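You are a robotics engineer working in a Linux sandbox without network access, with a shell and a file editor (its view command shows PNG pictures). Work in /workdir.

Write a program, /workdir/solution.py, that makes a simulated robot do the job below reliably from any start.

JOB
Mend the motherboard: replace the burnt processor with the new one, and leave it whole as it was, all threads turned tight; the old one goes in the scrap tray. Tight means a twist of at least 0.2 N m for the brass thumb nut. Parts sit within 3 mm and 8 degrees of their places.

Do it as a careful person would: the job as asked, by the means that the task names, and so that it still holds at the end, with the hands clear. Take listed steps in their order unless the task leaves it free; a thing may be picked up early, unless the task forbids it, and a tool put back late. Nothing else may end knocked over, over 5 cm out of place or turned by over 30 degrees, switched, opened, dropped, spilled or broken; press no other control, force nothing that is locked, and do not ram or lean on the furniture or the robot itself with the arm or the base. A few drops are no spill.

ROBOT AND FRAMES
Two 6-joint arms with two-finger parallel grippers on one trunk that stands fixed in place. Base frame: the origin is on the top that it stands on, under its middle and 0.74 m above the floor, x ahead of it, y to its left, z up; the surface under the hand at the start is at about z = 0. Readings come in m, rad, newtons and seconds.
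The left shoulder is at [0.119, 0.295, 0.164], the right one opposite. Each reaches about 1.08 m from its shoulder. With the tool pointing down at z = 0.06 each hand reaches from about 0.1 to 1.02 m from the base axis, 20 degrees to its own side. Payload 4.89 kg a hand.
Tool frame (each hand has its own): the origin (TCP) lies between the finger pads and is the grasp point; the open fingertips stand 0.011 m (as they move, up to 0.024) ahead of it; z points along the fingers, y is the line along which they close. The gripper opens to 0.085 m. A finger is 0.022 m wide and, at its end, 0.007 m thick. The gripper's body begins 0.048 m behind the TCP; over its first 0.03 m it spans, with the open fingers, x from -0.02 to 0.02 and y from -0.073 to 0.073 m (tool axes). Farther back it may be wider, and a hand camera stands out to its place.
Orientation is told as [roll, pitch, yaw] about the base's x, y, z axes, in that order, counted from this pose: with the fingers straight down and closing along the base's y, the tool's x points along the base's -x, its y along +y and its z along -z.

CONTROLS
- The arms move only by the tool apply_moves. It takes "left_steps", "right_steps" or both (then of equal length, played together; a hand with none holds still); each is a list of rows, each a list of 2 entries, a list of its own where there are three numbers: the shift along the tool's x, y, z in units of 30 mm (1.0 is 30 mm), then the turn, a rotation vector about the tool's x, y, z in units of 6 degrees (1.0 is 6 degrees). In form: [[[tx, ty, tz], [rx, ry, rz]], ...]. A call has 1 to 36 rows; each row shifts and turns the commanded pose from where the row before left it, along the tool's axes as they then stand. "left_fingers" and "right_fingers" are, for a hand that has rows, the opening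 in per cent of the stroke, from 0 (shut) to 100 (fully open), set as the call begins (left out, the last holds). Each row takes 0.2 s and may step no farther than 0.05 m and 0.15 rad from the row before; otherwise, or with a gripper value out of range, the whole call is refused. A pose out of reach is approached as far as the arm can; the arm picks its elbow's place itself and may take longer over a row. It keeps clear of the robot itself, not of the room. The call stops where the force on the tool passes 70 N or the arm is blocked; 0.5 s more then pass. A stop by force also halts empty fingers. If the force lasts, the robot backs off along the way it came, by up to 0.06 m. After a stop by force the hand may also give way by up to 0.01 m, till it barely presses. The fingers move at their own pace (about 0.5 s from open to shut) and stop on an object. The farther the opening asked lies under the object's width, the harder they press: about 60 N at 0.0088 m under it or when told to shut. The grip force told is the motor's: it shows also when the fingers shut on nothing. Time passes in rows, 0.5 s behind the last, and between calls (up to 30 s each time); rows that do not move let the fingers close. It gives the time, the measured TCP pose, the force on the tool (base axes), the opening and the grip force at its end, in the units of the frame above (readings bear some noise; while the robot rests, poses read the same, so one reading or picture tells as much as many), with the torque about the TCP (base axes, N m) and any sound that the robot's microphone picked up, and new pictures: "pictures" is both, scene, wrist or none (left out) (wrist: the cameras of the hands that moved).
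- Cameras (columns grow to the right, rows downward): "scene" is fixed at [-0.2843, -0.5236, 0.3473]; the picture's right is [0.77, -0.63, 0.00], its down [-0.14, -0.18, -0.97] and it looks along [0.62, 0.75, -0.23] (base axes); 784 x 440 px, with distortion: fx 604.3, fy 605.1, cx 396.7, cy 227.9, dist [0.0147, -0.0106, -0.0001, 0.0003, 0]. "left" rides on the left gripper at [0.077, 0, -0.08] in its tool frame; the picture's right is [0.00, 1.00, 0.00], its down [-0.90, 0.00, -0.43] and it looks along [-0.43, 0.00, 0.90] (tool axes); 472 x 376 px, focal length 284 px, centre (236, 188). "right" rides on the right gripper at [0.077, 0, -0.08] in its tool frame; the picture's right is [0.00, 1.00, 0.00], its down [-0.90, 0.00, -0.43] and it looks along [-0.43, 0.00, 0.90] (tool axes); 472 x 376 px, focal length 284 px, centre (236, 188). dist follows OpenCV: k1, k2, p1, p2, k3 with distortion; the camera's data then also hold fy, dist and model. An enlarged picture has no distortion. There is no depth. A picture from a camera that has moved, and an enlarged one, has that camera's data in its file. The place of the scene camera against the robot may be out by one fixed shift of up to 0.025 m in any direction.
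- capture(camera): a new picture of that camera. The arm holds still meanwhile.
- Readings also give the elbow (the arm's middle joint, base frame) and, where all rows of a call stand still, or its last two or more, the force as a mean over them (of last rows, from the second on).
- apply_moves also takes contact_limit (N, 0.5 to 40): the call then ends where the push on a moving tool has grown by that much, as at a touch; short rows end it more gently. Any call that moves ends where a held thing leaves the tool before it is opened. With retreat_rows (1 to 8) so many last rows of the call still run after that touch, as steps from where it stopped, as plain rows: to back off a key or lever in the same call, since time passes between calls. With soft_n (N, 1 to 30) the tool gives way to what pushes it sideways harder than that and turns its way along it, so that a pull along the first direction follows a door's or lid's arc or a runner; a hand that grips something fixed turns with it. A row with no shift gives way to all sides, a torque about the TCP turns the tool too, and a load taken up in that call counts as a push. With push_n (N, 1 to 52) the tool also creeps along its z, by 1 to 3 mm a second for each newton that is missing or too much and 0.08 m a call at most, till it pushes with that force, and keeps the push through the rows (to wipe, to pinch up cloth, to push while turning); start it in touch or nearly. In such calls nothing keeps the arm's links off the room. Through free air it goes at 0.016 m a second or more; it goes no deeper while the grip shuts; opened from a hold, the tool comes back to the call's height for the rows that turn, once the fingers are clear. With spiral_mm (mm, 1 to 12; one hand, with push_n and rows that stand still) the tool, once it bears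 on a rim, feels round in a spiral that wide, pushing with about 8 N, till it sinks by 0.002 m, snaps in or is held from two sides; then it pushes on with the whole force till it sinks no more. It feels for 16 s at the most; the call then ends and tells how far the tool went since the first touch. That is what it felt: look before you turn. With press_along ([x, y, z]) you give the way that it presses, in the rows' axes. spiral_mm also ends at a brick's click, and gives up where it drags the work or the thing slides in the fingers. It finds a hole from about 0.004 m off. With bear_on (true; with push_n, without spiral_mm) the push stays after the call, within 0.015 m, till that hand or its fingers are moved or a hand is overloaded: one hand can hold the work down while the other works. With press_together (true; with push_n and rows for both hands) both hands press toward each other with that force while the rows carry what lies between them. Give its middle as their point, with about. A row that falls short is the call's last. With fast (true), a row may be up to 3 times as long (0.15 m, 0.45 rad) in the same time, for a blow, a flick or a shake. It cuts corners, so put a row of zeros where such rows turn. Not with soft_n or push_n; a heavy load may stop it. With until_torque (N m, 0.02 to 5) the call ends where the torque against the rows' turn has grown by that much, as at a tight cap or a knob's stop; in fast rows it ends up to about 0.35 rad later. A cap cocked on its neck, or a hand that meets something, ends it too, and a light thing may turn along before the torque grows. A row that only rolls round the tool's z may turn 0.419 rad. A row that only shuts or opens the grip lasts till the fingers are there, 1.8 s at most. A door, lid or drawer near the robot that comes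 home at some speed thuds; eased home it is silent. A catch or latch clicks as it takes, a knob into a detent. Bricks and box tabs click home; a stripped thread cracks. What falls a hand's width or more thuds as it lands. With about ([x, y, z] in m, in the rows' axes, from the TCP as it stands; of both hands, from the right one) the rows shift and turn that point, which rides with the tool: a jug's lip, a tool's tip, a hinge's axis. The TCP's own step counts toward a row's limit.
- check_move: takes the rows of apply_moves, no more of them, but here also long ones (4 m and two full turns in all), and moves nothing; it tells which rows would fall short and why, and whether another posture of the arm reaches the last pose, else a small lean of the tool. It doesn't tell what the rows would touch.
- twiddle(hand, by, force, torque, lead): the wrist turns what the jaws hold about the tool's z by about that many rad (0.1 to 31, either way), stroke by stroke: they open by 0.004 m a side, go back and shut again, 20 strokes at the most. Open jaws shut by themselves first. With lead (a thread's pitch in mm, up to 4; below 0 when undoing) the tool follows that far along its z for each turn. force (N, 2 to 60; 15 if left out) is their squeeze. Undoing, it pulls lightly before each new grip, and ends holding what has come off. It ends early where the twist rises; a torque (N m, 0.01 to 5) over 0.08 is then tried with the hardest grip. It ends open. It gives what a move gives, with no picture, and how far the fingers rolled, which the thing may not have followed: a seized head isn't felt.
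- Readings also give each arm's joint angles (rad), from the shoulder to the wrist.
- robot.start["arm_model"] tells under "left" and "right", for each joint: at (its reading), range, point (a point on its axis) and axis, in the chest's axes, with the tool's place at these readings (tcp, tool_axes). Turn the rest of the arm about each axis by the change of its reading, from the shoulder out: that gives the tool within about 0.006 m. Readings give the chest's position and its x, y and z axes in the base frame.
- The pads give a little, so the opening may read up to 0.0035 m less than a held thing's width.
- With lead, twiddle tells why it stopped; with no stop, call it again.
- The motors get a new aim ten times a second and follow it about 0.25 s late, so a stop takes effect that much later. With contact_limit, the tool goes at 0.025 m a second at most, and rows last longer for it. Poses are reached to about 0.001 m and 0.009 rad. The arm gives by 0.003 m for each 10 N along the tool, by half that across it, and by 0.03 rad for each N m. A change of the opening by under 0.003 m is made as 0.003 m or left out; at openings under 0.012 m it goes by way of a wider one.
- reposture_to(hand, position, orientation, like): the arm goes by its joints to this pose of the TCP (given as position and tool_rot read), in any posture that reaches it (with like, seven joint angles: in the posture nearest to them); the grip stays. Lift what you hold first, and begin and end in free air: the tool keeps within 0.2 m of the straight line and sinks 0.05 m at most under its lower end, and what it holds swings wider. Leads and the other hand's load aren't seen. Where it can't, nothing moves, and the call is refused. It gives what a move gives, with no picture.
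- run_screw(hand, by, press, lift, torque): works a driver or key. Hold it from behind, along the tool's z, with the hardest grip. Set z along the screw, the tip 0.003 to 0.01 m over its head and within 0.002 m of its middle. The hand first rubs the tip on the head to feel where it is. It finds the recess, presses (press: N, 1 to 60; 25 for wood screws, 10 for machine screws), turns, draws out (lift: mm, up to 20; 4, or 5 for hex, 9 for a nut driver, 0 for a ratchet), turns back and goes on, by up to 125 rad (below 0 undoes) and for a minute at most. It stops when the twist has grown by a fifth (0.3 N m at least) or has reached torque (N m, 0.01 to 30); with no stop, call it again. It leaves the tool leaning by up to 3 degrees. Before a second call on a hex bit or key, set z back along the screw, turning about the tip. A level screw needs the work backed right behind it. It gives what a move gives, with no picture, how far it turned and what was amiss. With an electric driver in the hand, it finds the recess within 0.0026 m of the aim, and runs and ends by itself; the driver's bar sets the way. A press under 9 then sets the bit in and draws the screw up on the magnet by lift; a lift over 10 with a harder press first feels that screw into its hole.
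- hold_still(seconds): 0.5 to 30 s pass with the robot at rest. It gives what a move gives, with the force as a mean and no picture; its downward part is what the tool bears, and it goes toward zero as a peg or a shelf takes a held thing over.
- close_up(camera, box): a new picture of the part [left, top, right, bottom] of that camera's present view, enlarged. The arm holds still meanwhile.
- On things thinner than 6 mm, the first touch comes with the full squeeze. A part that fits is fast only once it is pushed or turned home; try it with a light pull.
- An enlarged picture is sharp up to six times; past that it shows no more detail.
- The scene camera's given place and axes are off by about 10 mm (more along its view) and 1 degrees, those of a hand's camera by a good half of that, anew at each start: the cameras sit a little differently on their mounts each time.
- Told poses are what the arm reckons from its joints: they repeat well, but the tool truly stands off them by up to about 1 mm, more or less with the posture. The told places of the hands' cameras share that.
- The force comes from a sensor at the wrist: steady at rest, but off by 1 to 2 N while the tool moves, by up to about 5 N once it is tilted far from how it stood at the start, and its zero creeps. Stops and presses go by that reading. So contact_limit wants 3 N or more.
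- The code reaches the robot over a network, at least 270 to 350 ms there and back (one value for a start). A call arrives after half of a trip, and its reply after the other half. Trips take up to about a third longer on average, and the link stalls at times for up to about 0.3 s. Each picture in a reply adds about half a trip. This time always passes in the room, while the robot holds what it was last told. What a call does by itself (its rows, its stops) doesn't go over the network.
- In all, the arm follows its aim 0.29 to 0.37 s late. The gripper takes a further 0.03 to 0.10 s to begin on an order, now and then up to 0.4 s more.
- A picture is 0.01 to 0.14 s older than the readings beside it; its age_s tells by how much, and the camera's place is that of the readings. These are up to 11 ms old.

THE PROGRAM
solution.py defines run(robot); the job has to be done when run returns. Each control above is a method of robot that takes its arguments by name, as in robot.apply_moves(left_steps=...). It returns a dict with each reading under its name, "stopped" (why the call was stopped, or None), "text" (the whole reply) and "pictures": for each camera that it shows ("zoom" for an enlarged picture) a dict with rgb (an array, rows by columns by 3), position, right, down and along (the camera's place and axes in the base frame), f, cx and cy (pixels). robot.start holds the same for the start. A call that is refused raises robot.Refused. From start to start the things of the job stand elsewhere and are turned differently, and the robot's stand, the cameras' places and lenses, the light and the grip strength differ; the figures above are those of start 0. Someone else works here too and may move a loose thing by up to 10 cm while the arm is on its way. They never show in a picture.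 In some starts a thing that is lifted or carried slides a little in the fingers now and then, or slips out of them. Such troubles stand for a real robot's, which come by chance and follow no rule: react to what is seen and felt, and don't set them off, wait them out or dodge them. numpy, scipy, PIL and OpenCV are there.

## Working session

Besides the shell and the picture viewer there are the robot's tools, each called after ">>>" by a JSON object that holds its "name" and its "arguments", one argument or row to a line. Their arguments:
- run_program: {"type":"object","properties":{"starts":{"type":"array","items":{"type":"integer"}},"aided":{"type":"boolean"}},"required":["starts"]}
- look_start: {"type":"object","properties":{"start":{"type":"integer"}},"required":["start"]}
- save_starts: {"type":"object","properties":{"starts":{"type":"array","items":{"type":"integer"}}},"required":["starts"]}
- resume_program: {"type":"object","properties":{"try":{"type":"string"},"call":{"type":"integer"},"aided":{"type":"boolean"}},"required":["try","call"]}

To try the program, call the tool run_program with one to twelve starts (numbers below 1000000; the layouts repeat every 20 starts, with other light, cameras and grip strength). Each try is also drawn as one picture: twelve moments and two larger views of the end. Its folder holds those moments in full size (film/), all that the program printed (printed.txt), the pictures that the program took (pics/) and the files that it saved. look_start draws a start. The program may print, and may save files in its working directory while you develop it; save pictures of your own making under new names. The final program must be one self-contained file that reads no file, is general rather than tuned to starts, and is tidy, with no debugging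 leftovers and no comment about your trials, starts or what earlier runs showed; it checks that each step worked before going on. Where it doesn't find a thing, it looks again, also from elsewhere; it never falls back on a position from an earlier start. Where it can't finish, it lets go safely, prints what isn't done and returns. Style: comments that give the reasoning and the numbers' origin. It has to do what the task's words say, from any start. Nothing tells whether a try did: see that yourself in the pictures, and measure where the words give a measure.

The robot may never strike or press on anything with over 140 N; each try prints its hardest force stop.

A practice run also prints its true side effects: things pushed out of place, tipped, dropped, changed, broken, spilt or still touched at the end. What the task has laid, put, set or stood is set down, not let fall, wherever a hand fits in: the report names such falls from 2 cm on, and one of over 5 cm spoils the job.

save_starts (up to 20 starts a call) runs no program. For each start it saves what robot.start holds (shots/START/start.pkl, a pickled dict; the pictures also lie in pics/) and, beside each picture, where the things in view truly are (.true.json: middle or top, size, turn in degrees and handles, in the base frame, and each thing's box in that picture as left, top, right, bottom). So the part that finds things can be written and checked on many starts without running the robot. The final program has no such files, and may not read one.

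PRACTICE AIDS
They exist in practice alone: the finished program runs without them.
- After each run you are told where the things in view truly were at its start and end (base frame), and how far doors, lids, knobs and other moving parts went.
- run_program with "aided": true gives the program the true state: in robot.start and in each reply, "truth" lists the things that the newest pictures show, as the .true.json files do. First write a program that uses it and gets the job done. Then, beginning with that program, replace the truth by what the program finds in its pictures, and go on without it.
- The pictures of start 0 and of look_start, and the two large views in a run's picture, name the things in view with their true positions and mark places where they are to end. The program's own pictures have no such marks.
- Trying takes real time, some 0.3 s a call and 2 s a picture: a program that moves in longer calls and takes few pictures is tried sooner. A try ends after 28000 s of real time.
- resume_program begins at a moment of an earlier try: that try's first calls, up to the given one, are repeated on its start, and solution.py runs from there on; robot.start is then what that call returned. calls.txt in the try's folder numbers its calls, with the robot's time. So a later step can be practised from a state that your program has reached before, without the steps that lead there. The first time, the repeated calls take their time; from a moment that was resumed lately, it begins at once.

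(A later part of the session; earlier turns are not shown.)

```bash
cd /workdir; cat dev/lg.sh dev/raw.sh; grep -n -i "stopped\|stop:" runs/043_start411/log.txt | grep -v "contact_limit\|until_torque" | tr -s ' ' | cut -c1-330; grep -i "stopped" runs/043_start409/log.txt | grep -v "contact_limit\|until_torque\|twidd" | tr -s ' ' | cut -c1-330; W=170 dev/lg.sh 043_start411 | grep -v "LOCATE\|Looking\|SUSPECTS\|FREE_PLACE" | awk '/DROP burnt/{p=1} p' | head -50
```

```text
#!/bin/bash
# lg.sh rundir [from to]: the log without single calls
f=$(ls -d /workdir/runs/$1*/ | head -1); grep -v '^ *[0-9.]* *#\|find pic\|check:' $f/log.txt | awk -v a=${2:-0} -v b=${3:-99999} '($1+0>=a && $1+0<=b)' | sed 's/  */ /g; s/\[ /[/g' | cut -c1-${W:-190}
#!/bin/bash
f=$(ls -d /workdir/runs/$1*/ | head -1); awk -v a=${2:-0} -v b=${3:-99999} '($1+0>=a && $1+0<=b)' $f/log.txt | sed "s/  */ /g; s/\[ /[/g; s/'right_fingers'/f/; s/apply //" | cut -c1-${W:-200}
753:1471.9 #780 apply 10 {'right_fingers': 0.0} [196.2 -1.9 72.6] [ 0.6 0. 89.9] F [-1.2, 0.1, -0.2] Mz 0.0 gap 5.7 3.4 >> stops so far: 1, the hardest at 70 N / stopped in row 10 (right hand): the force on the tool passed its limit at 70 N (the readings are from after the stop); the commanded pose is now the measured one
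777:1528.0 #809 apply 10 {'right_fingers': 0.0} [195.2 -4.4 71.5] [ 0.2 0.1 90. ] F [-0.3, -0.9, 1.8] Mz 0.01 gap 0.0 0.1 >> stops so far: 2, the hardest at 77 N / stopped in row 10 (right hand): the force on the tool passed its limit at 77 N (the readings are from after the stop); the commanded pose is now the measured one
781:1539.0 #814 apply 11 {'push_n': 3} [191.6 5.9 49.4] [-0.2 0. -0.1] F [-0.9, -0.2, 1.4] Mz 0.01 gap 0.0 0.1 >> stops so far: 3, the hardest at 77 N / stopped in row 6 (right hand): the force on the tool passed its limit at 70 N (the readings are from after the stop); the commanded pose is now the measured one
801:1584.4 #838 apply 10 {'right_fingers': 0.0} [194.4 0.7 71.6] [ 0.6 -0.1 89.9] F [0.0, -1.7, 3.9] Mz 0.05 gap 0.0 0.0 >> stops so far: 4, the hardest at 101 N / stopped in row 10 (right hand): the force on the tool passed its limit at 101 N (the readings are from after the stop); the commanded pose is now the measured one
825:1641.0 #867 apply 10 {'right_fingers': 0.0} [192.4 -0.6 72.8] [ 0.5 0.3 90.1] F [-0.1, 0.2, 0.2] Mz 0.01 gap 0.0 0.1 >> stops so far: 5, the hardest at 101 N / stopped in row 10 (right hand): the force on the tool passed its limit at 85 N (the readings are from after the stop); the commanded pose is now the measured one
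849:1698.0 #896 apply 10 {'right_fingers': 0.0} [193.6 1.4 72. ] [ 0.2 -0.1 89.8] F [1.6, -0.2, 1.3] Mz 0.01 gap 0.0 0.1 >> stops so far: 6, the hardest at 138 N / stopped in row 10 (right hand): the force on the tool passed its limit at 138 N (the readings are from after the stop); the commanded pose is now the measured one
854:1711.2 #902 apply 2 [179.1 -13.9 55. ] [-1.9 3. -2.2] F [0.5, -0.4, -0.1] Mz 0.0 gap 0.0 0.0 >> stops so far: 7, the hardest at 138 N / stopped in row 2 (right hand): the force on the tool passed its limit at 75 N (the readings are from after the stop); the commanded pose is now the measured one
947:1913.7 PRINT Stopped: cannot grip the burnt processor. Not done: the burnt processor laid in the scrap tray; the new processor put on; the heat sink put on; the clamp bar put on; the first thumb nut screwed on; the second thumb nut screwed on; the thumb nuts turned tight; the fan pushed on; the scrap tray checked.
 195.7 #102 apply 22 [142.6 -93.4 50. ] [-0.2 -0.3 90. ] F [-0.4, 1.1, -0.4] Mz 0.0 gap 25.2 40.0 >> stops so far: 1, the hardest at 70 N / stopped in row 20 (right hand): the force on the tool passed its limit at 70 N (the readings are from after the stop); the commanded pose is now the measured one
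 502.5 #266 apply 18 [319.8 -42.5 65.6] [ 0. 0. 46.9] F [-0.1, 0.8, -0.7] Mz 0.0 gap 4.5 0.0 >> stops so far: 1, the hardest at 70 N / stopped in row 11 (right hand): the held thing left the tool; the commanded pose is now the measured one
1623.1 #807 apply 19 [ 253.8 -135. 61.1] [-0.2 -0.3 0.5] F [-0.4, 0.4, -0.2] Mz -0.01 gap 30.5 0.0 >> stops so far: 1, the hardest at 70 N / stopped in row 16 (right hand): the held thing left the tool; the commanded pose is now the measured one
1794.0 #908 apply 2 {'push_n': 6, 'spiral_mm': 4} [165.7 148.8 45.8] [ 0. -0.2 89.5] F [-1.7, 1.6, -0.3] Mz 0.02 gap 40.0 37.9 >> the right tool went since the first touch: [-0.0001, -0.0012, -0.0024] / stops so far: 1, the hardest at 70 N / stopped in row 2 (right hand): it sank and bears again, or is held from two sides; the c
1088.7 PRINT DROP burnt processor [205.5 15.6 108.2][-0.2 0. 19.3]
1090.1 PRINT The burnt processor has slipped out of the fingers.
1097.0 SIGHT scrap tray True [249.9 -220.1 0.1][-0.1 0.1 89.9] T [250 -220 13] y-90.0 t0
1097.0 PICK burnt processor
1125.1 INSPECT burnt processor True at [194. 5. 0.] pic 591 best mid [195.2 -1.1 23.4] tilt 9 col 0.89 met 0.79 t 5 took mid [195. -1. 23.] tilt 9 T [195 -1 23] y-72.0 t8
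1125.1 SET_RIGHT burnt processor
1136.0 SIGHT first thumb nut False [185.9 -2.8 0. ][0. 0. 0.2] T [141 -150 8] y58.0 t0 [153 -100 8] y52.0 t0
1136.0 DRAG_OUT burnt processor
1173.1 INSPECT burnt processor True at [195. -3. 25.] pic 617 best mid [195.1 -1.2 23.6] tilt 9 col 0.84 met 0.78 t 5 took mid [195. -1. 24.] tilt 9 T [195 -1 23] y-72.0 
1173.1 SET_RIGHT burnt processor
1184.0 SIGHT first thumb nut False [185.9 -2.8 0. ][0. 0. 0.2] T [141 -150 8] y58.0 t0 [153 -100 8] y52.0 t0
1184.0 DRAG_OUT burnt processor
1220.3 INSPECT burnt processor True at [195. 5. 0.] pic 643 best mid [195.1 -1.3 23.3] tilt 9 col 0.92 met 0.76 t 4 took mid [195. -1. 23.] tilt 9 T [195 -1 23] y-72.0 t8
1220.3 SET_RIGHT burnt processor
1230.5 SIGHT first thumb nut False [185.9 -2.8 0. ][0. 0. 0.2] T [141 -150 8] y58.0 t0 [153 -100 8] y52.0 t0
1230.5 DRAG_OUT burnt processor
1267.8 INSPECT burnt processor True at [195. 5. 0.] pic 669 best mid [195.5 -1. 23.4] tilt 6 col 0.91 met 0.76 t 4 took mid [195. -1. 23.] tilt 6 T [195 -1 23] y-72.0 t8
1267.8 SET_RIGHT burnt processor
1277.7 SIGHT first thumb nut False [185.9 -2.8 0. ][0. 0. 0.2] T [141 -150 8] y58.0 t0 [153 -100 8] y52.0 t0
1277.7 DRAG_OUT burnt processor
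1314.4 INSPECT burnt processor True at [195. 5. 0.] pic 695 best mid [195. -1.2 23.1] tilt 9 col 0.92 met 0.75 t 4 took mid [195. -1. 23.] tilt 9 T [195 -1 23] y-72.0 t8
1314.4 SET_RIGHT burnt processor
1324.5 SIGHT first thumb nut False [185.9 -2.8 0. ][0. 0. 0.2] T [141 -150 8] y58.0 t0 [153 -100 8] y52.0 t0
1324.5 DRAG_OUT burnt processor
1361.9 INSPECT burnt processor True at [194. 5. 0.] pic 721 best mid [195.3 -0.9 23.5] tilt 6 col 0.92 met 0.75 t 5 took mid [195. -1. 23.] tilt 6 T [195 -1 23] y-72.0 t8
1361.9 SET_RIGHT burnt processor
1372.7 SIGHT first thumb nut False [185.9 -2.8 0. ][0. 0. 0.2] T [141 -150 8] y58.0 t0 [153 -100 8] y52.0 t0
1372.7 DRAG_OUT burnt processor
1409.4 INSPECT burnt processor True at [195. 1. 0.] pic 747 best mid [195.2 -1.2 23.5] tilt 9 col 0.88 met 0.78 t 4 took mid [195. -1. 24.] tilt 9 T [195 -1 23] y-72.0 t8
1409.4 SET_RIGHT burnt processor
1419.8 SIGHT first thumb nut False [185.9 -2.8 0. ][0. 0. 0.2] T [141 -150 8] y58.0 t0 [153 -100 8] y52.0 t0
1419.8 DRAG_OUT burnt processor
1456.4 INSPECT burnt processor True at [195. -3. 25.] pic 773 best mid [195. -1.2 23.4] tilt 9 col 0.84 met 0.81 t 4 took mid [195. -1. 23.] tilt 9 T [195 -1 23] y-72.0 t
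1456.4 SET_RIGHT burnt processor
1466.6 SIGHT first thumb nut False [185.9 -2.8 0. ][0. 0. 0.2] T [141 -150 8] y58.0 t0 [153 -100 8] y52.0 t0
1466.6 DRAG_OUT burnt processor
1471.9 PRINT no way to [195. -1.2 65.6][0. 0. 90.]
1512.3 INSPECT burnt processor True at [193. -0. 0.] pic 802 best mid [193.9 -6. 23. ] tilt 6 col 0.82 met 0.79 t 5 took mid [194. -6. 23.] tilt 6 T [194 -6 23] y-75.0 t5
1512.3 SET_RIGHT burnt processor
1523.1 SIGHT first thumb nut False [185.9 -2.8 0. ][0. 0. 0.2] T [141 -150 8] y58.0 t0 [153 -100 8] y52.0 t0
1523.1 DRAG_OUT burnt processor
1528.0 PRINT no way to [193.9 -6. 64.5][0. 0. 90.]
1568.3 INSPECT burnt processor True at [192. 6. 0.] pic 831 best mid [192.5 -0.3 22.7] tilt 6 col 0.84 met 0.76 t 5 took mid [193. -0. 23.] tilt 6 T [192 0 23] y-78.0 t4
1568.3 SET_RIGHT burnt processor
1579.5 SIGHT first thumb nut False [185.9 -2.8 0. ][0. 0. 0.2] T [141 -150 8] y58.0 t0 [153 -100 8] y52.0 t0
1579.5 DRAG_OUT burnt processor
1584.4 PRINT no way to [192.5 -0.3 64.4][0. 0. 90.]
1625.2 INSPECT burnt processor True at [191. 5. 0.] pic 860 best mid [191.7 -0.7 21. ] tilt 0 col 0.82 met 0.79 t 5 took mid [192. -1. 21.] tilt 0 T [191 -1 21] y-80.0 t0
1625.2 SET_RIGHT burnt processor
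1635.9 SIGHT first thumb nut False [185.9 -2.8 0. ][0. 0. 0.2] T [141 -150 8] y58.0 t0 [153 -100 8] y52.0 t0
```

```bash
cd /workdir; ls; wc -l src/*; cat dev/build.sh; cat dev/ed.py
```

```text
dev
final_v1.py
final_v2.py
final_v3.py
final_v4.py
pics
runs
shots
solution.py
src
src_v1
src_v2
src_v3
src_v4
src_v5
src_v6
src_v7
src_v8
start0
survey.py
   105 src/a_geometry.py
   344 src/b_shapes.py
   286 src/c_vision.py
   289 src/d_hand.py
  1043 src/e_job.py
  2067 total
#!/bin/bash
# build.sh [final | extra dev file]
cd /workdir; cat src/[a-z]_*.py > solution.py; [ "$1" = final ] || cat dev/hook.py $1 >> solution.py; python3 -c "import ast;ast.parse(open('solution.py').read())" && wc -l solution.py; python3 -m pyflakes solution.py 2>/dev/null | head
def edit(p):
    global s,path
    path='/workdir/'+p; s=open(path).read()
def rep(a,b,n=1):
    global s
    assert s.count(a)==n,(a,s.count(a)); s=s.replace(a,b)
def between(a,b,new):
    global s
    i=s.index(a); j=s.index(b,i); s=s[:i]+new+s[j:]
def save(): open(path,'w').write(s)
```

```bash
cd /workdir; cat src/d_hand.py
```

```text
# ---------------------------------------------------------------------------- the hand

class Dropped(Exception):
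    """What the hand held has left it."""


STILL = [[0, 0, 0], [0, 0, 0]]
OPEN = 0.085
ROW_SHIFT, ROW_TURN, ROW_ROLL = 0.045, 0.14, 0.41    # just under what a row may do
WRIST_RANGE = 2.9                                    # of the last joint's 3.05 rad either way
UPPER_ARM, FOREARM, WRIST_LINK, WRIST_TO_TCP = 0.425, 0.392, 0.1, 0.242     # from arm_model
ARM_SECTION = np.r_[[-Z], np.c_[circle(1, count=8), np.zeros(8)]] * 0.06    # its links are 0.12 m thick


class Hand:
    """One arm. Moves are planned from the measured pose, so errors do not add up."""

    def __init__(self, robot, side):
        self.robot, self.side = robot, side
        model = robot.start['arm_model'][side]
        shoulder = np.array(model['point'][0])
        self.shoulder = shoulder + robot.start['chest position']
        self.base = self.shoulder[:2]
        self.wrist_offset = (np.array(model['point'][-1]) - shoulder) @ model['axis'][1]
        self.asked = None       # the opening last asked for
        self.load = None        # the part that is held
        self.snapped = False    # a push fit has been heard to go home
        self.read(robot.start)

    def read(self, reply):
        def reading(name):
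            return np.array(reply[f'{self.side}_{name}'])

        self.reply = reply
        axes = Rotation.from_euler('xyz', reading('tool_rot')).as_matrix()
        self.tool = pose(axes, reading('position')) @ DOWN
        self.force = reading('wrist_force')
        self.gap, self.wrist = float(reading('finger_gap')), reading('joint angles')[-1]
        self.snapped |= any('snap' in line for line in reply['text'].splitlines() if 'heard' in line)
        # Without a thing between them, the fingers reach the opening that was asked for.
        if self.load and self.gap < self.asked + 1.2 * MM:
            self.load = None
            raise Dropped

    def heading(self, tool):
        """The first joint's angle at a pose."""
        x, y = apply(tool, -WRIST_TO_TCP * Z)[:2] - self.base
        return np.arctan2(y, x) - np.arcsin(np.clip(self.wrist_offset / np.hypot(x, y), -1, 1))

    def wrist_at(self, goal):
        """The last joint's angle at a pose: it takes up what the first joint turns."""
        there, here = (self.heading(tool) - yaw_of(tool @ DOWN) for tool in (goal, self.tool))
        return wrap(self.wrist + there - here)

    def elbow_axis(self, tool):
        heading = self.heading(tool)
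        return np.array([-np.sin(heading), np.cos(heading), 0])

    def locks(self, tool):
        """Whether the tool leans to within 35 degrees of the elbow's axis, where the wrist locks."""
        return abs(tool[:3, 2] @ self.elbow_axis(tool)) > np.cos(35 * DEG)

    def arm_skin(self, tool):
        """Points on the wrist and forearm at a pose. The robot itself keeps them off its own base."""
        axis, third = self.elbow_axis(tool), apply(tool, -WRIST_TO_TCP * Z)
        second = third - WRIST_LINK * unit(np.cross(tool[:3, 2], axis))
        first = second - self.wrist_offset * axis
        reach, way = np.linalg.norm(first - self.shoulder), unit(first - self.shoulder)
        ahead = (UPPER_ARM ** 2 - FOREARM ** 2 + reach ** 2) / (2 * reach)
        aside = np.sqrt(max(UPPER_ARM ** 2 - ahead ** 2, 0))
        elbow = self.shoulder + ahead * way + aside * np.cross(way, axis)
        links = (third, second, 3), (second, first, 3), (first, elbow, 8)
        middles = np.concatenate([np.linspace(*link) for link in links])
        points = (middles[:, None] + ARM_SECTION).reshape(-1, 3)
        return np.r_[[third], points[np.linalg.norm(points[:, :2] - self.base, axis=1) > 0.22]]

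    def turning(self, goal):
        """A function from the share of the way to the tool's axes, and the whole angle. The turn
        goes the way round that keeps the wrist within its range."""
        start = self.tool
        spin = wrap(yaw_of(goal @ DOWN) - yaw_of(start @ DOWN))
        spin -= 2 * np.pi * round((self.wrist_at(goal) - self.wrist + spin) / (2 * np.pi))
        lean = rotation_vector(turn(z=-spin) @ goal @ inv(start))
        return (lambda share: (turn(z=share * spin) @ turn(*share * lean) @ start)[:3, :3],
                abs(spin) + np.linalg.norm(lean))

    def stations(self, places, shares, angle, step):
        """Rows of (x, y, z, share of the turn) from here through the places.
        A place that is given twice makes a pause, so that the corner there is not cut."""
        result = [np.r_[self.tool[:3, 3], 0]]
        for station in np.c_[places, shares]:
            leg = station - result[-1]
            count = int(max(np.linalg.norm(leg[:3]) / step, leg[3] * angle / ROW_TURN) - 1e-6) + 1
            result += list(np.linspace(result[-1], station, count + 1)[1:])
        return np.array(result[1:])

    def through(self, places, shares, goal, step=ROW_SHIFT):
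        """Row poses from here through the places, turned by those shares of the way to the goal."""
        axes_at, angle = self.turning(goal)
        return [pose(axes_at(share), place) for *place, share in self.stations(places, shares, angle, step)]

    def line(self, goal, step=ROW_SHIFT):
        return self.through([goal[:3, 3]], [1], goal, step)

    def rows(self, path):
        rows, at = [], self.tool
        for goal in path:
            step = inv(at) @ goal
            moved, turned = np.round(step[:3, 3], 4), rotation_vector(step)    # the robot rounds so
            rows.append([(moved / 0.03).tolist(), (turned / (6 * DEG)).tolist()])
            at = at @ twist(np.r_[moved, turned])
        return rows

    def play(self, rows, gap=None, **options):
        if gap is not None:
            self.asked = gap
            options[f'{self.side}_fingers'] = float(np.clip(100 * gap / OPEN, 0, 100))
        self.read(self.robot.apply_moves(**{f'{self.side}_steps': rows}, **options))
        return not self.reply['stopped']

    def follow(self, path, gap=None, **options):
        """True if the tool got to the path's end. A row that falls short reports no stop."""
        for first in range(0, len(path), 35):
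            part = path[first:first + 35]
            if not self.play(self.rows(part) + [STILL], gap, **options):
                return False
            if np.linalg.norm(self.tool[:3, 3] - part[-1][:3, 3]) > 12 * MM:
                return False
        return True

    def move(self, goal, step=ROW_SHIFT, **options):
        return self.follow(self.line(goal, step), **options)

    def rise(self, height, **options):
        """Straight up to that height of the TCP, unless it is higher already."""
        return self.move(shift(z=max(height - self.tool[2, 3], 0)) @ self.tool, **options)

    def settle(self, goal):
        """Take out what friction in the joints has left of a move."""
        for _ in range(3):
            error = inv(self.tool) @ goal
            if (np.linalg.norm(error[:3, 3]) < 0.3 * MM
                    and np.linalg.norm(rotation_vector(error)) < 0.25 * DEG):
                return
            self.move(goal, contact_limit=8)

    def set_gap(self, gap):
        self.play([STILL], gap)

    def release(self, gap):
        self.load = None
        self.set_gap(gap)

    def roll(self, angle, sink=0.0, **options):
        """Turn about the fingers' direction (clockwise from above), sinking evenly meanwhile."""
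        count = max(1, int(np.ceil(abs(angle) / ROW_ROLL)))
        depths = np.diff(np.round(np.linspace(0, sink, count + 1), 4))
        return self.play([[[0, 0, float(depth / 0.03)], [0, 0, float(angle / count / (6 * DEG))]]
                          for depth in depths], **options)

    def can_follow(self, path):
        """The check takes longer rows than a move, so every few poses will do."""
        path = path[::-(len(path) // 16 + 1)][::-1]
        text = self.robot.check_move(**{f'{self.side}_steps': self.rows(path)})['text']
        return 'every row is in reach' in text

    def can_reach(self, goal, *beyond):
        """Whether the arm can go to the goal from straight above, and on from there."""
        if abs(self.wrist_at(goal)) > WRIST_RANGE:
            return False
        height = max(self.tool[2, 3], goal[2, 3])
        places = [[*self.tool[:2, 3], height], [*goal[:2, 3], height], goal[:3, 3]]
        return self.can_follow(self.through(places, [0, 1, 1], goal, step=0.3)[::-3][::-1] + list(beyond))


class Eye:
    """The hand's camera."""

    def __init__(self, robot, hand):
        self.robot, self.hand = robot, hand
        self.mount_error = np.eye(4)
        self.bench_chroma = None
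        self.whole = self.view(robot.start['pictures'][hand.side])
        self.mount = inv(hand.tool) @ self.whole.told

    def view(self, picture):
        return View(picture, self.hand.tool, self.hand.gap, self.mount_error, self.bench_chroma)

    def wide(self):
        return self.view(self.robot.capture(camera=self.hand.side)['pictures'][self.hand.side])

    def close(self, shape, frame, margin):
        """An enlarged picture of a shape and so much of its surroundings."""
        return self.enlarged(apply(frame, shape.corners(margin)))

    def enlarged(self, points):
        camera = self.hand.tool @ self.mount @ self.mount_error
        size = self.whole.size
        pixels = self.whole.project(apply(inv(camera), points))
        low, high = np.clip(pixels.min(0), 0, size), np.clip(pixels.max(0), 0, size)
        extent = size * max(((high - low) / size).max(), 1 / 5)
        corner = np.clip((low + high - extent) / 2, 0, size - extent)
        reply = self.robot.close_up(camera=self.hand.side,
                                    box=[int(v) for v in np.r_[corner, corner + extent]])
        return self.view(reply['pictures']['zoom'])


OVER_LEAFLET = 0.3          # it is 0.265 m tall


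class Bench:
    """A map of the bench in 1 cm cells: where it is bare, and how far tall things are."""
    CELL = 0.01

    def __init__(self):
        self.axes = np.arange(-0.15, 0.9, self.CELL), np.arange(-1.0, 1.0, self.CELL)
        self.form = tuple(map(len, self.axes))
        self.cells = lattice(*self.axes, [0])
        self.bare = np.zeros(len(self.cells), bool)
        self.clearance = self.low = self.high = None

    def add(self, view):
        seen = view.shows(self.cells)
        column, row = np.round(view.pixels(self.cells[seen])).astype(int).T
        self.bare[seen] |= view.colours()[row, column, COLOURS.index('bench')] > 0.5

    def under(self, shape, frame, margin=0.0):
        points = apply(inv(frame), self.cells + [0, 0, frame[2, 3]])[:, :2]
        return ((points > shape.low[:2] - margin) & (points < shape.high[:2] + margin)).all(1)

    def distance_from(self, mask):
        return ndimage.distance_transform_edt(~mask.reshape(self.form), sampling=self.CELL).ravel()

    def finish(self, low_things):
        """What is neither bare nor one of these things counts as tall: the leaflet, the robot's
        own parts, and all that was not seen."""
        top = self.cells[ndimage.binary_opening(self.bare.reshape(self.form), np.ones((3, 3))).ravel()]
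        self.low, self.high = top.min(0), top.max(0)
        tall = ~self.bare
        for thing in low_things:
            tall &= ~self.under(thing.shape, thing.frame, 0.025)
        tall = ndimage.binary_opening(tall.reshape(self.form), np.ones((3, 3)))
        self.clearance = self.distance_from(tall) - self.distance_from(~tall)

    def room(self, places):
        """The distance from each place to the nearest tall thing; below zero within one."""
        index = np.round((np.asarray(places)[..., :2] - self.cells[0, :2]) / self.CELL).astype(int)
        index = np.clip(index, 0, np.array(self.form) - 1)
        return self.clearance.reshape(self.form)[index[..., 0], index[..., 1]]

    def overhang(self, points):
        """How far the points reach over the bench's back or ends, where there are walls.
        A cable duct stands out from the back wall, from about 0.15 m up."""
        x, y, z = points.T
        return np.max([x + 0.05 * (z > 0.13) - self.high[0], y - self.high[1], self.low[1] - y])

    def intrusion(self, points):
        """How far the points reach into the tall things; -2 cm if they keep well off."""
        return max(-self.room(points[points[:, 2] < OVER_LEAFLET]).min(initial=0.02), self.overhang(points))

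    def is_free(self, points):
        """Whether the points keep off the tall things, whose outline is wider than their tops."""
        return (self.overhang(points) < self.CELL / 2
                and (points[:, 2] > np.minimum(-2.5 * self.room(points), OVER_LEAFLET) - 5 * MM).all())


class Relief:
    """How high the known things stand, each made wider by a margin (below zero: narrower)."""
    CELL, CORNER, SIZE = 2 * MM, np.array([-0.15, -1.0]), np.array([500, 1000])

    def __init__(self, things, margin):
        heights = np.zeros(self.SIZE[::-1], np.float32)
        hulls = [apply(thing.frame, hull) for thing in things for hull in thing.body.hulls]
        for hull in sorted(hulls, key=lambda hull: hull[:, 2].max()):
            cv2.fillConvexPoly(heights, cv2.convexHull(self.index(hull)), hull[:, 2].max())
        size = 2 * round(abs(margin) / self.CELL) + 1
        self.heights = (cv2.dilate if margin > 0 else cv2.erode)(heights, np.ones((size, size), np.uint8))

    def index(self, points):
        index = np.round((points[..., :2] - self.CORNER) / self.CELL)
        return np.clip(index, 0, self.SIZE - 1).astype(np.int32)

    def under(self, points):
        index = self.index(points)
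        return self.heights[index[..., 1], index[..., 0]]

    def clearance(self, points):
        """How far the points could sink."""
        return (points[:, 2] - self.under(points)).min()
```

```bash
cd /workdir; sed -n 1,420p src/e_job.py
```

```text
# ---------------------------------------------------------------------------- the job

class Thing:
    """Something on the bench, and where it is believed to be."""

    def __init__(self, name, shape, period, body=None):
        self.name, self.shape, self.body = name, shape, body or shape
        self.period = period        # the turn after which it looks the same; 0 if it is round
        self.frame = None
        self.doubtful = False       # it may lie anywhere, and any way up

    def middle(self):
        return apply(self.frame, self.shape.middle)

    def is_upright(self):
        return tilt_of(self.frame) < 4 * DEG


class Part(Thing):
    """A thing that is carried. For its seat it is gripped across its x."""

    def __init__(self, name, shape, period, width, tips, opening, seat_y, seat_z, entry, slack):
        super().__init__(name, shape, period)
        self.width = width * MM
        self.tips = tips * MM           # height of the fingertips over its foot
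        self.opening = opening * MM     # of the fingers going down round it
        self.in_board = shift(0, seat_y * MM, seat_z * MM)
        self.entry = entry * MM         # this far over its seat it is clear of studs or guides
        self.slack = slack * MM         # seen higher than this over its seat, it stands on a rim
        self.seat = None
        self.grip = None                # its pose in the tool's frame
        self.gripped_shape = None
        self.height_error = 0.0         # of the camera's measure, where the part is known to sit
        self.wrist_end = WRIST_RANGE    # how far the wrist gets clockwise at its seat

    def is_seated(self, frame):
        return np.linalg.norm((frame - self.seat)[:3, 3]) < 9 * MM


LEANS = np.arange(-40, 71, 10) * DEG        # beyond them the camera or the wrist meets the bench
Grasp = namedtuple('Grasp', 'tool width opening')

PITCH = 1 * MM              # of the studs' thread
THREAD = 6.2 * MM           # a nut comes free this far over its seat
SNUG = 0.6 * MM             # the nuts wait this far over their seats till both are on
TIGHT = 0.3                 # N m; the job asks for 0.2, and the sensor is good to 0.03
LIGHT_GRIP, HARD_GRIP = 5 * MM, 10 * MM     # asked under the width: about 35 N and 60 N
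CARRY_HEIGHT, CARRY_STEP = 12 * MM, 18 * MM     # low and at 0.09 m/s: what slips does not tumble
ROOM = 0.13                 # the camera stands out 0.1 m from the TCP
INNER_REACH = 0.26          # an upright tool gets no nearer than 0.24 m to the arm's axis
SURVEY = ((0.42, -0.52), (0.3, -0.22), (0.28, 0.0))
FURTHER_SURVEY = ((0.3, 0.15), (0.5, -0.2), (0.2, -0.1), (0.35, -0.7))


def is_new(tool, tried):
    """Whether a tool pose differs from all those tried, by 8 degrees or 12 mm."""
    return all(np.abs(tool - other)[:3, :3].max() > 0.14 or np.abs(tool - other)[:3, 3].max() > 12 * MM
               for other in tried)


class Job:
    def __init__(self, robot):
        self.robot = robot
        self.hand, self.idle_hand = Hand(robot, 'right'), Hand(robot, 'left')
        self.eye = Eye(robot, self.hand)
        self.bench = Bench()
        half, full = np.pi, 2 * np.pi
        self.board = Thing('board', board_shape(), full, BOARD_BODY)
        self.tray = Thing('scrap tray', tray_shape(), half, TRAY_BODY)
        self.pad = Thing('pad', pad_shape(), half / 2, PAD_BODY)
        # name, shape, period, width, fingertip height, opening, seat y and z, entry height, slack
        self.fan = Part('fan', fan_shape(), half, 55, 1.5, 72, 0, 68, 13, 1.5)
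        self.nuts = [Part(f'{name} thumb nut', nut_shape(), 0, 25.6, 2.5, 38, y, 65, 29, 1.5)
                     for name, y in (('first', -STUD_Y), ('second', STUD_Y))]
        self.bar = Part('clamp bar', bar_shape(), half, 14, 3.2, 30, 0, 55.7, 39, 2.5)
        self.sink = Part('heat sink', sink_shape(), half, 50, 12, 66, 0, 31.8, 10, 1.5)
        self.old, self.new = (
            Part(f'{name} processor', processor_shape(*colours), full, 40, -3, 52, 0, 26, 8, 1.2)
            for name, *colours in (('burnt', 'brown', 'olive'), ('new', 'grey', 'green')))
        self.parts = [self.fan, *self.nuts, self.bar, self.sink, self.old, self.new]

    def steps(self):
        """The job as (what it achieves, function, arguments)."""
        cooler = [self.fan, *self.nuts, self.bar, self.sink]
        steps = [('the board, tray and new processor found', self.survey)]
        steps += [(f'the {part.name} taken off', self.take_off, part) for part in cooler]
        steps += [('the burnt processor laid in the scrap tray', self.scrap)]
        steps += [(f'the {part.name} put on', self.put_on, part)
                  for part in (self.new, self.sink, self.bar)]
        steps += [(f'the {nut.name} screwed on', self.screw_on, nut) for nut in self.nuts]
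        steps += [('the thumb nuts turned tight', self.tighten)]
        steps += [('the fan pushed on', self.put_on, self.fan)]
        steps += [('the scrap tray checked', self.check_scrap)]
        return steps

    # ------------------------------------------------------------------------ finding things

    def survey(self):
        """Map the bench from over the leaflet's top, then calibrate the camera on the board."""
        # Parked so, the left arm has its shoulder turned away from the board and its elbow drawn
        # back, and its wrist stays 0.1 m under the wall shelf.
        self.idle_hand.rise(0.42)
        self.idle_hand.move(upright(0.45, 0.2, 0.5, 0))
        self.hand.rise(0.4)
        views, things = [], (self.board, self.tray, self.pad)
        for k, place in enumerate(SURVEY + FURTHER_SURVEY):
            self.hand.move(upright(*place, 0.4, 90 * DEG), gap=OPEN)
            views.append(self.eye.wide())
            if k + 1 >= len(SURVEY):
                self.learn_bench_colour(views)
                if all([self.spot(thing, views) for thing in things]):
                    break
        else:
            missing = [thing.name for thing in things if thing.frame is None]
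            raise Trouble('cannot see the ' + ' or the '.join(missing))
        views += self.calibrate()
        for view in views:
            view.camera = view.told @ self.eye.mount_error
            self.bench.add(view)
        for thing in (self.tray, self.pad):         # once more, with the camera's true place
            thing.frame = find(views[:k + 1], thing.shape, thing.frame, (0.024, 0.024, 0),
                               (0, 0, 5 * DEG), 4 * MM, RESTING, count=1).frame
        self.bench.finish(things)
        for part in self.parts:
            part.seat = part.frame = self.board.frame @ part.in_board
        self.new.frame = self.pad.frame @ shift(z=16 * MM)      # on the pad's pedestal

    def learn_bench_colour(self, views):
        """The bench is what most of the survey pictures show."""
        if self.eye.bench_chroma is None:
            samples = np.concatenate([chroma(view.rgb[:250:4, ::4]).reshape(-1, 2) for view in views])
            mode = np.median(samples, axis=0)
            for _ in range(5):
                mode = samples[np.linalg.norm(samples - mode, axis=1) < 0.12].mean(0)
            self.eye.bench_chroma = mode
            for view in views:
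                view.bench_chroma = mode

    def glimpses(self, thing, view, count, way_up=np.eye(4), height=0):
        """The fits anywhere in a wide view that have the thing's colours."""
        eye, shape = view.camera[:3, 3], thing.shape
        middle = eye + view.camera[:3, 2] * (height - eye[2]) / view.camera[2, 2]
        reach = 0.7 * eye[2]
        swing = thing.period / 2 if abs(way_up[2, 2]) > 0.5 else np.pi
        fits = find_all([view], shape, lying(shape, way_up, middle), (reach, reach, 0), (0, 0, swing),
                        max(shape.radius / 12, 4 * MM), RESTING, count=count)
        return [fit for fit in fits if fit.colour > 0.45]

    def spot(self, thing, views):
        """Find a large thing in the survey views."""
        if thing.frame is None:
            fits = [fit for view in views for fit in self.glimpses(thing, view, 2) if fit.met > 0.4]
            if fits:
                thing.frame = max(fits, key=merit).frame
        return thing.frame is not None

    def calibrate(self):
        """Find the board and the error of the camera's told place together. Views from four
        sides separate the two, shifted views fix the yaw, near and leaning ones the rest."""
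        shape, rough = self.board.shape, self.board.frame
        self.hand.move(upright(rough[0, 3], rough[1, 3], 0.4, 90 * DEG))
        views, sightings = [], []
        for yaw, aside, height, lean in ((90, 0, 0.25, 0), (180, 0.05, 0.19, 0), (180, -0.05, 0.19, 0),
                                         (90, 0, 0.2, 25), (90, 0, 0.125, 0), (0, 0.05, 0.19, 0),
                                         (0, -0.05, 0.19, 0), (-90, 0, 0.2, 0), (-90, 0, 0.125, 0)):
            goal = rough @ upright(0, aside, height, yaw * DEG) @ turn(y=lean * DEG)
            if not self.hand.can_reach(goal):
                continue
            self.hand.move(goal)
            view = self.eye.wide()
            views.append(view)
            fit = find([view], shape, rough, (0.03, 0.03, 0.021), (0, 0, 4 * DEG), 3 * MM, LOOSE, count=2)
            if fit.met > 0.55:
                seen, pixels, _ = view.outline(shape, fit.frame)
                sightings.append((view, shape.points[seen][::3], pixels[::3]))
                if len(sightings) == 1:
                    rough = shift(*fit.frame[:2, 3]) @ turn(z=yaw_of(fit.frame))
        if len(sightings) < 4:
            raise Trouble('cannot make out the board')
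        # The mount is good to about 8 mm and 0.6 degrees; the board lies on the bench, at z = 0.
        spread = np.array([8 * MM] * 3 + [0.6 * DEG] * 3 + [0.03, 0.03, 5 * DEG])

        def unknowns(x):
            x = x * spread
            return twist(x[:6]), shift(*rough[:2, 3] + x[6:8]) @ turn(z=yaw_of(rough) + x[8])

        def misfit(x):
            error, frame = unknowns(x)
            return np.concatenate([x] + [
                (view.project(apply(inv(view.told @ error) @ frame, points)) - pixels).ravel() / 1.5
                for view, points, pixels in sightings])

        solution = np.zeros(9)
        for loss in ('soft_l1', 'cauchy'):      # the second all but ignores a view that was misread
            solution = optimize.least_squares(misfit, solution, loss=loss).x
        self.eye.mount_error, self.board.frame = unknowns(solution)
        return views

    def see(self, thing, guess):
        """Whether an upright thing lies about there, seen from where the hand is. Notes its pose."""
        view = self.eye.close(thing.shape, guess, 15 * MM)
        fit = find([view], thing.shape, guess, (0.02, 0.02, 0), (0, 0, thing.period / 2),
                   thing.shape.radius / 16 + 0.5 * MM, RESTING)
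        if fit.met < 0.55 or merit(fit) < 0.7:
            return False
        thing.frame = fit.frame
        return True

    def sight(self, thing, guess):
        """The same from close above it; for a part, from straight over its grasp."""
        grasp = self.usual_grasp(thing, guess) if isinstance(thing, Part) else None
        hover = self.raised(grasp.tool) if grasp else next(self.hovers(guess[:3, 3], 0.15), None)
        return hover is not None and self.travel(hover, OPEN) and self.see(thing, guess)

    def views_round(self, place, radius, count):
        """Close views of a place from different sides."""
        views, corners = [], place + lattice(*[[-radius, radius]] * 3)
        for hover in self.hovers(place, 0.11):
            if self.travel(hover, OPEN):
                views.append(self.eye.enlarged(corners))
            if len(views) == count:
                break
        return views

    def inspect(self, thing, place, proof):
        """Whether the thing lies about there in any pose, with a fit of that merit."""
        views = self.views_round(place, thing.shape.radius + 0.02, 3)
        if len(views) < 2:
            return False
        # The bare socket looks like a processor, so a fit that overlaps it has to be the better one.
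        socket = refine(views, thing.shape, self.board.frame @ shift(z=SOCKET_FOOT * MM), np.eye(3), RESTING)
        fits = [fit for fit in find_anyhow(views, thing.shape, thing.period, place)
                if merit(fit) > proof and fit.colour > 0.3 and self.may_lie(thing, fit)
                and (merit(fit) > merit(socket) + 0.06 or distance(fit.frame, socket.frame) > 0.03)]
        if not fits:
            return False
        frame = max(fits, key=merit).frame
        if not thing.period:    # a round thing's x is free: take the level one
            frame = frame @ turn(z=np.arctan2(-frame[2, 0], frame[2, 1]))
        thing.frame, thing.doubtful = frame, False
        if thing.is_upright() and frame[2, 3] < 2 * MM:
            thing.frame = shift(*frame[:2, 3]) @ turn(z=yaw_of(frame))      # flat on the bench
        return True

    def may_lie(self, thing, fit):
        """Whether the thing would be borne by something there, without being sunk into the bench or
        board, or taken for another part or the socket. Loose things may have given way to it, and
        a very good fit is believed even in the air: somebody may have moved a part under it."""
        outside = apply(fit.frame, thing.shape.skin)
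        floor = np.clip(Relief([self.board], -4 * MM).under(outside) - 3 * MM, 0, (PCB_TOP - 1) * MM)
        others = [part.middle() for part in self.parts if part is not thing and not part.doubtful]
        others.append(apply(self.board.frame, [0, 0, SOCKET_FOOT * MM]))
        return ((outside[:, 2] - floor).min() > -2.5 * MM
                and (self.relief(6 * MM, thing).clearance(outside) < 5 * MM or merit(fit) > 1.05)
                and np.linalg.norm(others - apply(fit.frame, thing.shape.middle), axis=1).min() > 6 * MM)

    def suspects(self, thing, view):
        """Places in a wide view where the thing may lie, on the bench or on something,
        the likeliest first."""
        shape, places = thing.shape, []
        fits = [fit for way_up, height in product(shape.ways_up, (0, 0.025))
                for fit in self.glimpses(thing, view, 4, way_up, height)]
        known = [view.pixels(part.middle()) for part in self.parts      # its twin, if it has one
                 if part is not thing and part.shape.radius == shape.radius]
        for frame, _, _ in sorted(fits, key=merit, reverse=True):
            middle = apply(frame, shape.middle)
            pixel = view.pixels(middle)
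            if (self.bench.room(middle) > -0.02         # the leaflet has pictures of the parts
                    and all(np.linalg.norm(pixel - other) > 0.014 * view.scale(frame) for other in known)):
                known.append(pixel)
                places.append(np.r_[middle[:2], apply(frame, shape.corners())[:, 2].min()])
        return places[:3]

    def locate(self, thing):
        """Make sure of a thing's pose, searching farther and farther if it is not as it was."""
        if not thing.doubtful and thing.is_upright() and self.sight(thing, thing.frame):
            return
        print(f'Looking for the {thing.name}.')
        last = np.r_[thing.middle()[:2], np.clip(thing.frame[2, 3], 0, 0.03)]
        near = 0.04 if thing.doubtful else np.inf       # what fell lies near; what was moved, anywhere
        thing.doubtful = True

        def rank(place):
            return 1 if place is last else 2 * (np.linalg.norm((place - last)[:2]) > near)

        for yaw, proof in ((90, 0.95), (0, 0.8)):       # true fits come to 1.0 to 1.4, false ones to 0.75
            tried = []
            for lookout in self.lookouts(last, yaw * DEG):
                there = self.hand.can_reach(lookout) and self.travel(lookout, OPEN)
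                places = self.suspects(thing, self.eye.wide()) if there else []
                for place in sorted(places + [last], key=rank):
                    if all(np.linalg.norm((place - other)[:2]) > 0.018 for other in tried):
                        tried.append(place)
                        if self.inspect(thing, place, proof):
                            return
        raise Trouble(f'cannot find the {thing.name}')

    def lookouts(self, near, yaw):
        """Poses for wide views of the bench, the nearest first."""
        places = lattice(np.arange(0.1, 0.7, 0.05), np.arange(-0.8, 0.5, 0.05))
        usable = (self.bench.room(places) > ROOM - 0.02) & self.within_reach(places)
        chosen = []
        for place in sorted(places[usable], key=lambda place: np.linalg.norm(place - near[:2])):
            if all(np.linalg.norm(place - other) > 0.14 for other in chosen):
                chosen.append(place)
        return [upright(*place, 0.25, yaw) for place in chosen]

    def hovers(self, place, height):
        """Poses that look at a place from different sides and from that height over it. Beside a tall
        thing the tool has to lean, or else to stay above it."""
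        outward = place[:2] - self.hand.base
        over = self.hand.base + outward * max(1, (INNER_REACH + 0.01) / np.linalg.norm(outward))
        for (lean, least), yaw in product(((0, 0), (35, 0), (-25, 0), (0, OVER_LEAFLET + 0.02)),
                                          (90, -30, 180, -90, 30, 135)):
            hover = upright(*over, place[2], yaw * DEG) @ turn(y=lean * DEG) @ shift(z=-height)
            hover[2, 3] = max(hover[2, 3], least, self.safe_heights([hover], OPEN)[0])
            if self.intrusions(hover, hand_skin(OPEN)).max() <= 0 and self.hand.can_reach(hover):
                yield hover

    # ------------------------------------------------------------------------ getting about

    def within_reach(self, places):
        reach = np.linalg.norm(places[..., :2] - self.hand.base, axis=-1)
        return (reach > INNER_REACH + 0.02) & (reach < 0.75)

    def relief(self, margin, without=None):
        return Relief([thing for thing in (self.board, self.tray, self.pad, *self.parts)
                       if thing not in (without, self.hand.load)], margin)

    def skin(self, gap=None):
        """Points on the outside of the hand and its load, in the tool's frame."""
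        part = self.hand.load
        if part:
            return np.r_[hand_skin(self.hand.gap), apply(part.grip, part.shape.skin)]
        return np.r_[hand_skin(self.hand.gap), hand_skin(gap or self.hand.gap)]

    def outside(self, tool, skin):
        """The points of a hand's skin at a pose, and those of the arm."""
        return apply(tool, skin), self.hand.arm_skin(tool)

    def intrusions(self, tool, skin):
        return np.array([self.bench.intrusion(points) for points in self.outside(tool, skin)])

    def safe_heights(self, tools, gap=None):
        """The lowest TCP heights at which the hand may move sideways through these poses."""
        if self.hand.load:
            relief, clear = self.relief(16 * MM), CARRY_HEIGHT
        else:
            relief, clear = self.relief(26 * MM), 35 * MM
        skin = self.skin(gap)
        return np.array([tool[2, 3] - min(map(relief.clearance, self.outside(tool, skin))) + clear
                         for tool in tools])

    def bend(self, a, b, inner_reach):
        """Where the best way between two places bends. Each centimetre too near to a tall thing or
        to the arm's own axis makes a way count three times longer. A load goes round things
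        rather than over them."""
        bends = np.r_[[(a + b) / 2], self.bench.cells[::7, :2]]
        relief, cost = self.relief(30 * MM), 0
        for end in (a, b):
            leg = end + np.linspace(0, 1, 16)[:, None, None] * (bends - end)
            cramp = (np.maximum(ROOM - self.bench.room(leg), 0)
                     + np.maximum(inner_reach - np.linalg.norm(leg - self.hand.base, axis=2), 0))
            toll = 1 + 300 * cramp + (60 * relief.under(leg) if self.hand.load else 0)
            cost += toll.mean(0) * np.linalg.norm(bends - end, axis=1)
        return bends[cost.argmin()]

    def ways(self, goal, gap):
        """Paths to a pose, round tall things and over low ones, the best first. They differ in
        their bend and in where the tool turns; the last ones go over everything."""
        hand, skin = self.hand, self.skin(gap)
        step = CARRY_STEP if hand.load else ROW_SHIFT
        start, end = hand.tool[:3, 3], goal[:3, 3]
        axes_at, angle = hand.turning(goal)
        if distance(hand.tool, goal) < 4 * MM and angle < 4 * DEG:      # all but straight up or down
            yield hand.line(goal, step)
        allowed = np.maximum(self.intrusions(hand.tool, skin), self.intrusions(goal, skin)) + Bench.CELL
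        bends = [self.bend(start[:2], end[:2], reach) for reach in (INNER_REACH, INNER_REACH + 0.1)]
        for lift, bend in product((0, OVER_LEAFLET), (*bends, self.board.frame[:2, 3])):
            corners = np.repeat([start, [*bend, start[2]], [*end[:2], start[2]]], 2, axis=0)
            first, second = (np.linalg.norm(bend - place[:2]) + 1e-6 for place in (start, end))
            even = first / (first + second)
            for shares in ((0, 0, even, even, 1, 1), (0, 0, 0, 1, 1, 1),
                           (0, 1, 1, 1, 1, 1), (0, 0, 0, 0, 0, 1)):
                way = hand.stations(corners, shares, angle, step)
                tools = [pose(axes_at(share), place) for *place, share in way]
                heights = self.safe_heights(tools, gap) + lift
                heights[[0, -1]] = np.maximum(heights[[0, -1]], [start[2], end[2]])
                # Climb and sink at a slope of 1.5; in a turn the camera goes round at 0.1 m.
                legs = np.diff(way, axis=0, prepend=way[:1]) * [1, 1, 0, 0.1 * angle]
                gone = np.cumsum(np.linalg.norm(legs, axis=1))
                way[:, 2] = (heights - 1.5 * np.abs(gone - gone[:, None])).max(1)
                way = np.r_[way[:1], way, [[*end, 1]]]
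                path = hand.through(way[:, :3], way[:, 3], goal, min(1.5 * step, ROW_SHIFT + 2 * MM))
                if all((self.intrusions(tool, skin) <= allowed).all() and not hand.locks(tool)
                       for tool in path):
                    yield path

    def straightened(self, tool, gap=None):
        """A tool that leans far brings the arm down, so it is moved and turned upright.
        Gives the pose for that, in a list that is empty if there is no need or no room."""
        if tilt_of(tool @ DOWN) < 38 * DEG:
            return []
        stop = upright(*tool[:3, 3], yaw_of(tool @ DOWN))
        stop[2, 3] = max(stop[2, 3], self.safe_heights([stop], gap)[0])
        return [stop] if self.intrusions(stop, self.skin(gap)).max() <= 0 else []

    def travel(self, goal, gap=None):
        """Go to a pose; an empty hand takes that opening on the way. True if it got there."""
        hand = self.hand
        gap = None if hand.load else gap
        for stop in (*self.straightened(hand.tool, gap), *self.straightened(goal, gap), goal):
            path = next(filter(hand.can_follow, self.ways(stop, gap)), None)
            arrived = path is not None and hand.follow(path, gap)
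        return arrived

    def can_reach(self, tool):
        """Whether the hand can come down to a pose, with the arm clear of things."""
        hand, arm, over = self.hand, self.hand.arm_skin(tool), self.raised(tool)
        return (not hand.locks(tool) and self.bench.is_free(arm) and self.relief(0.02).clearance(arm) > 0.01
```

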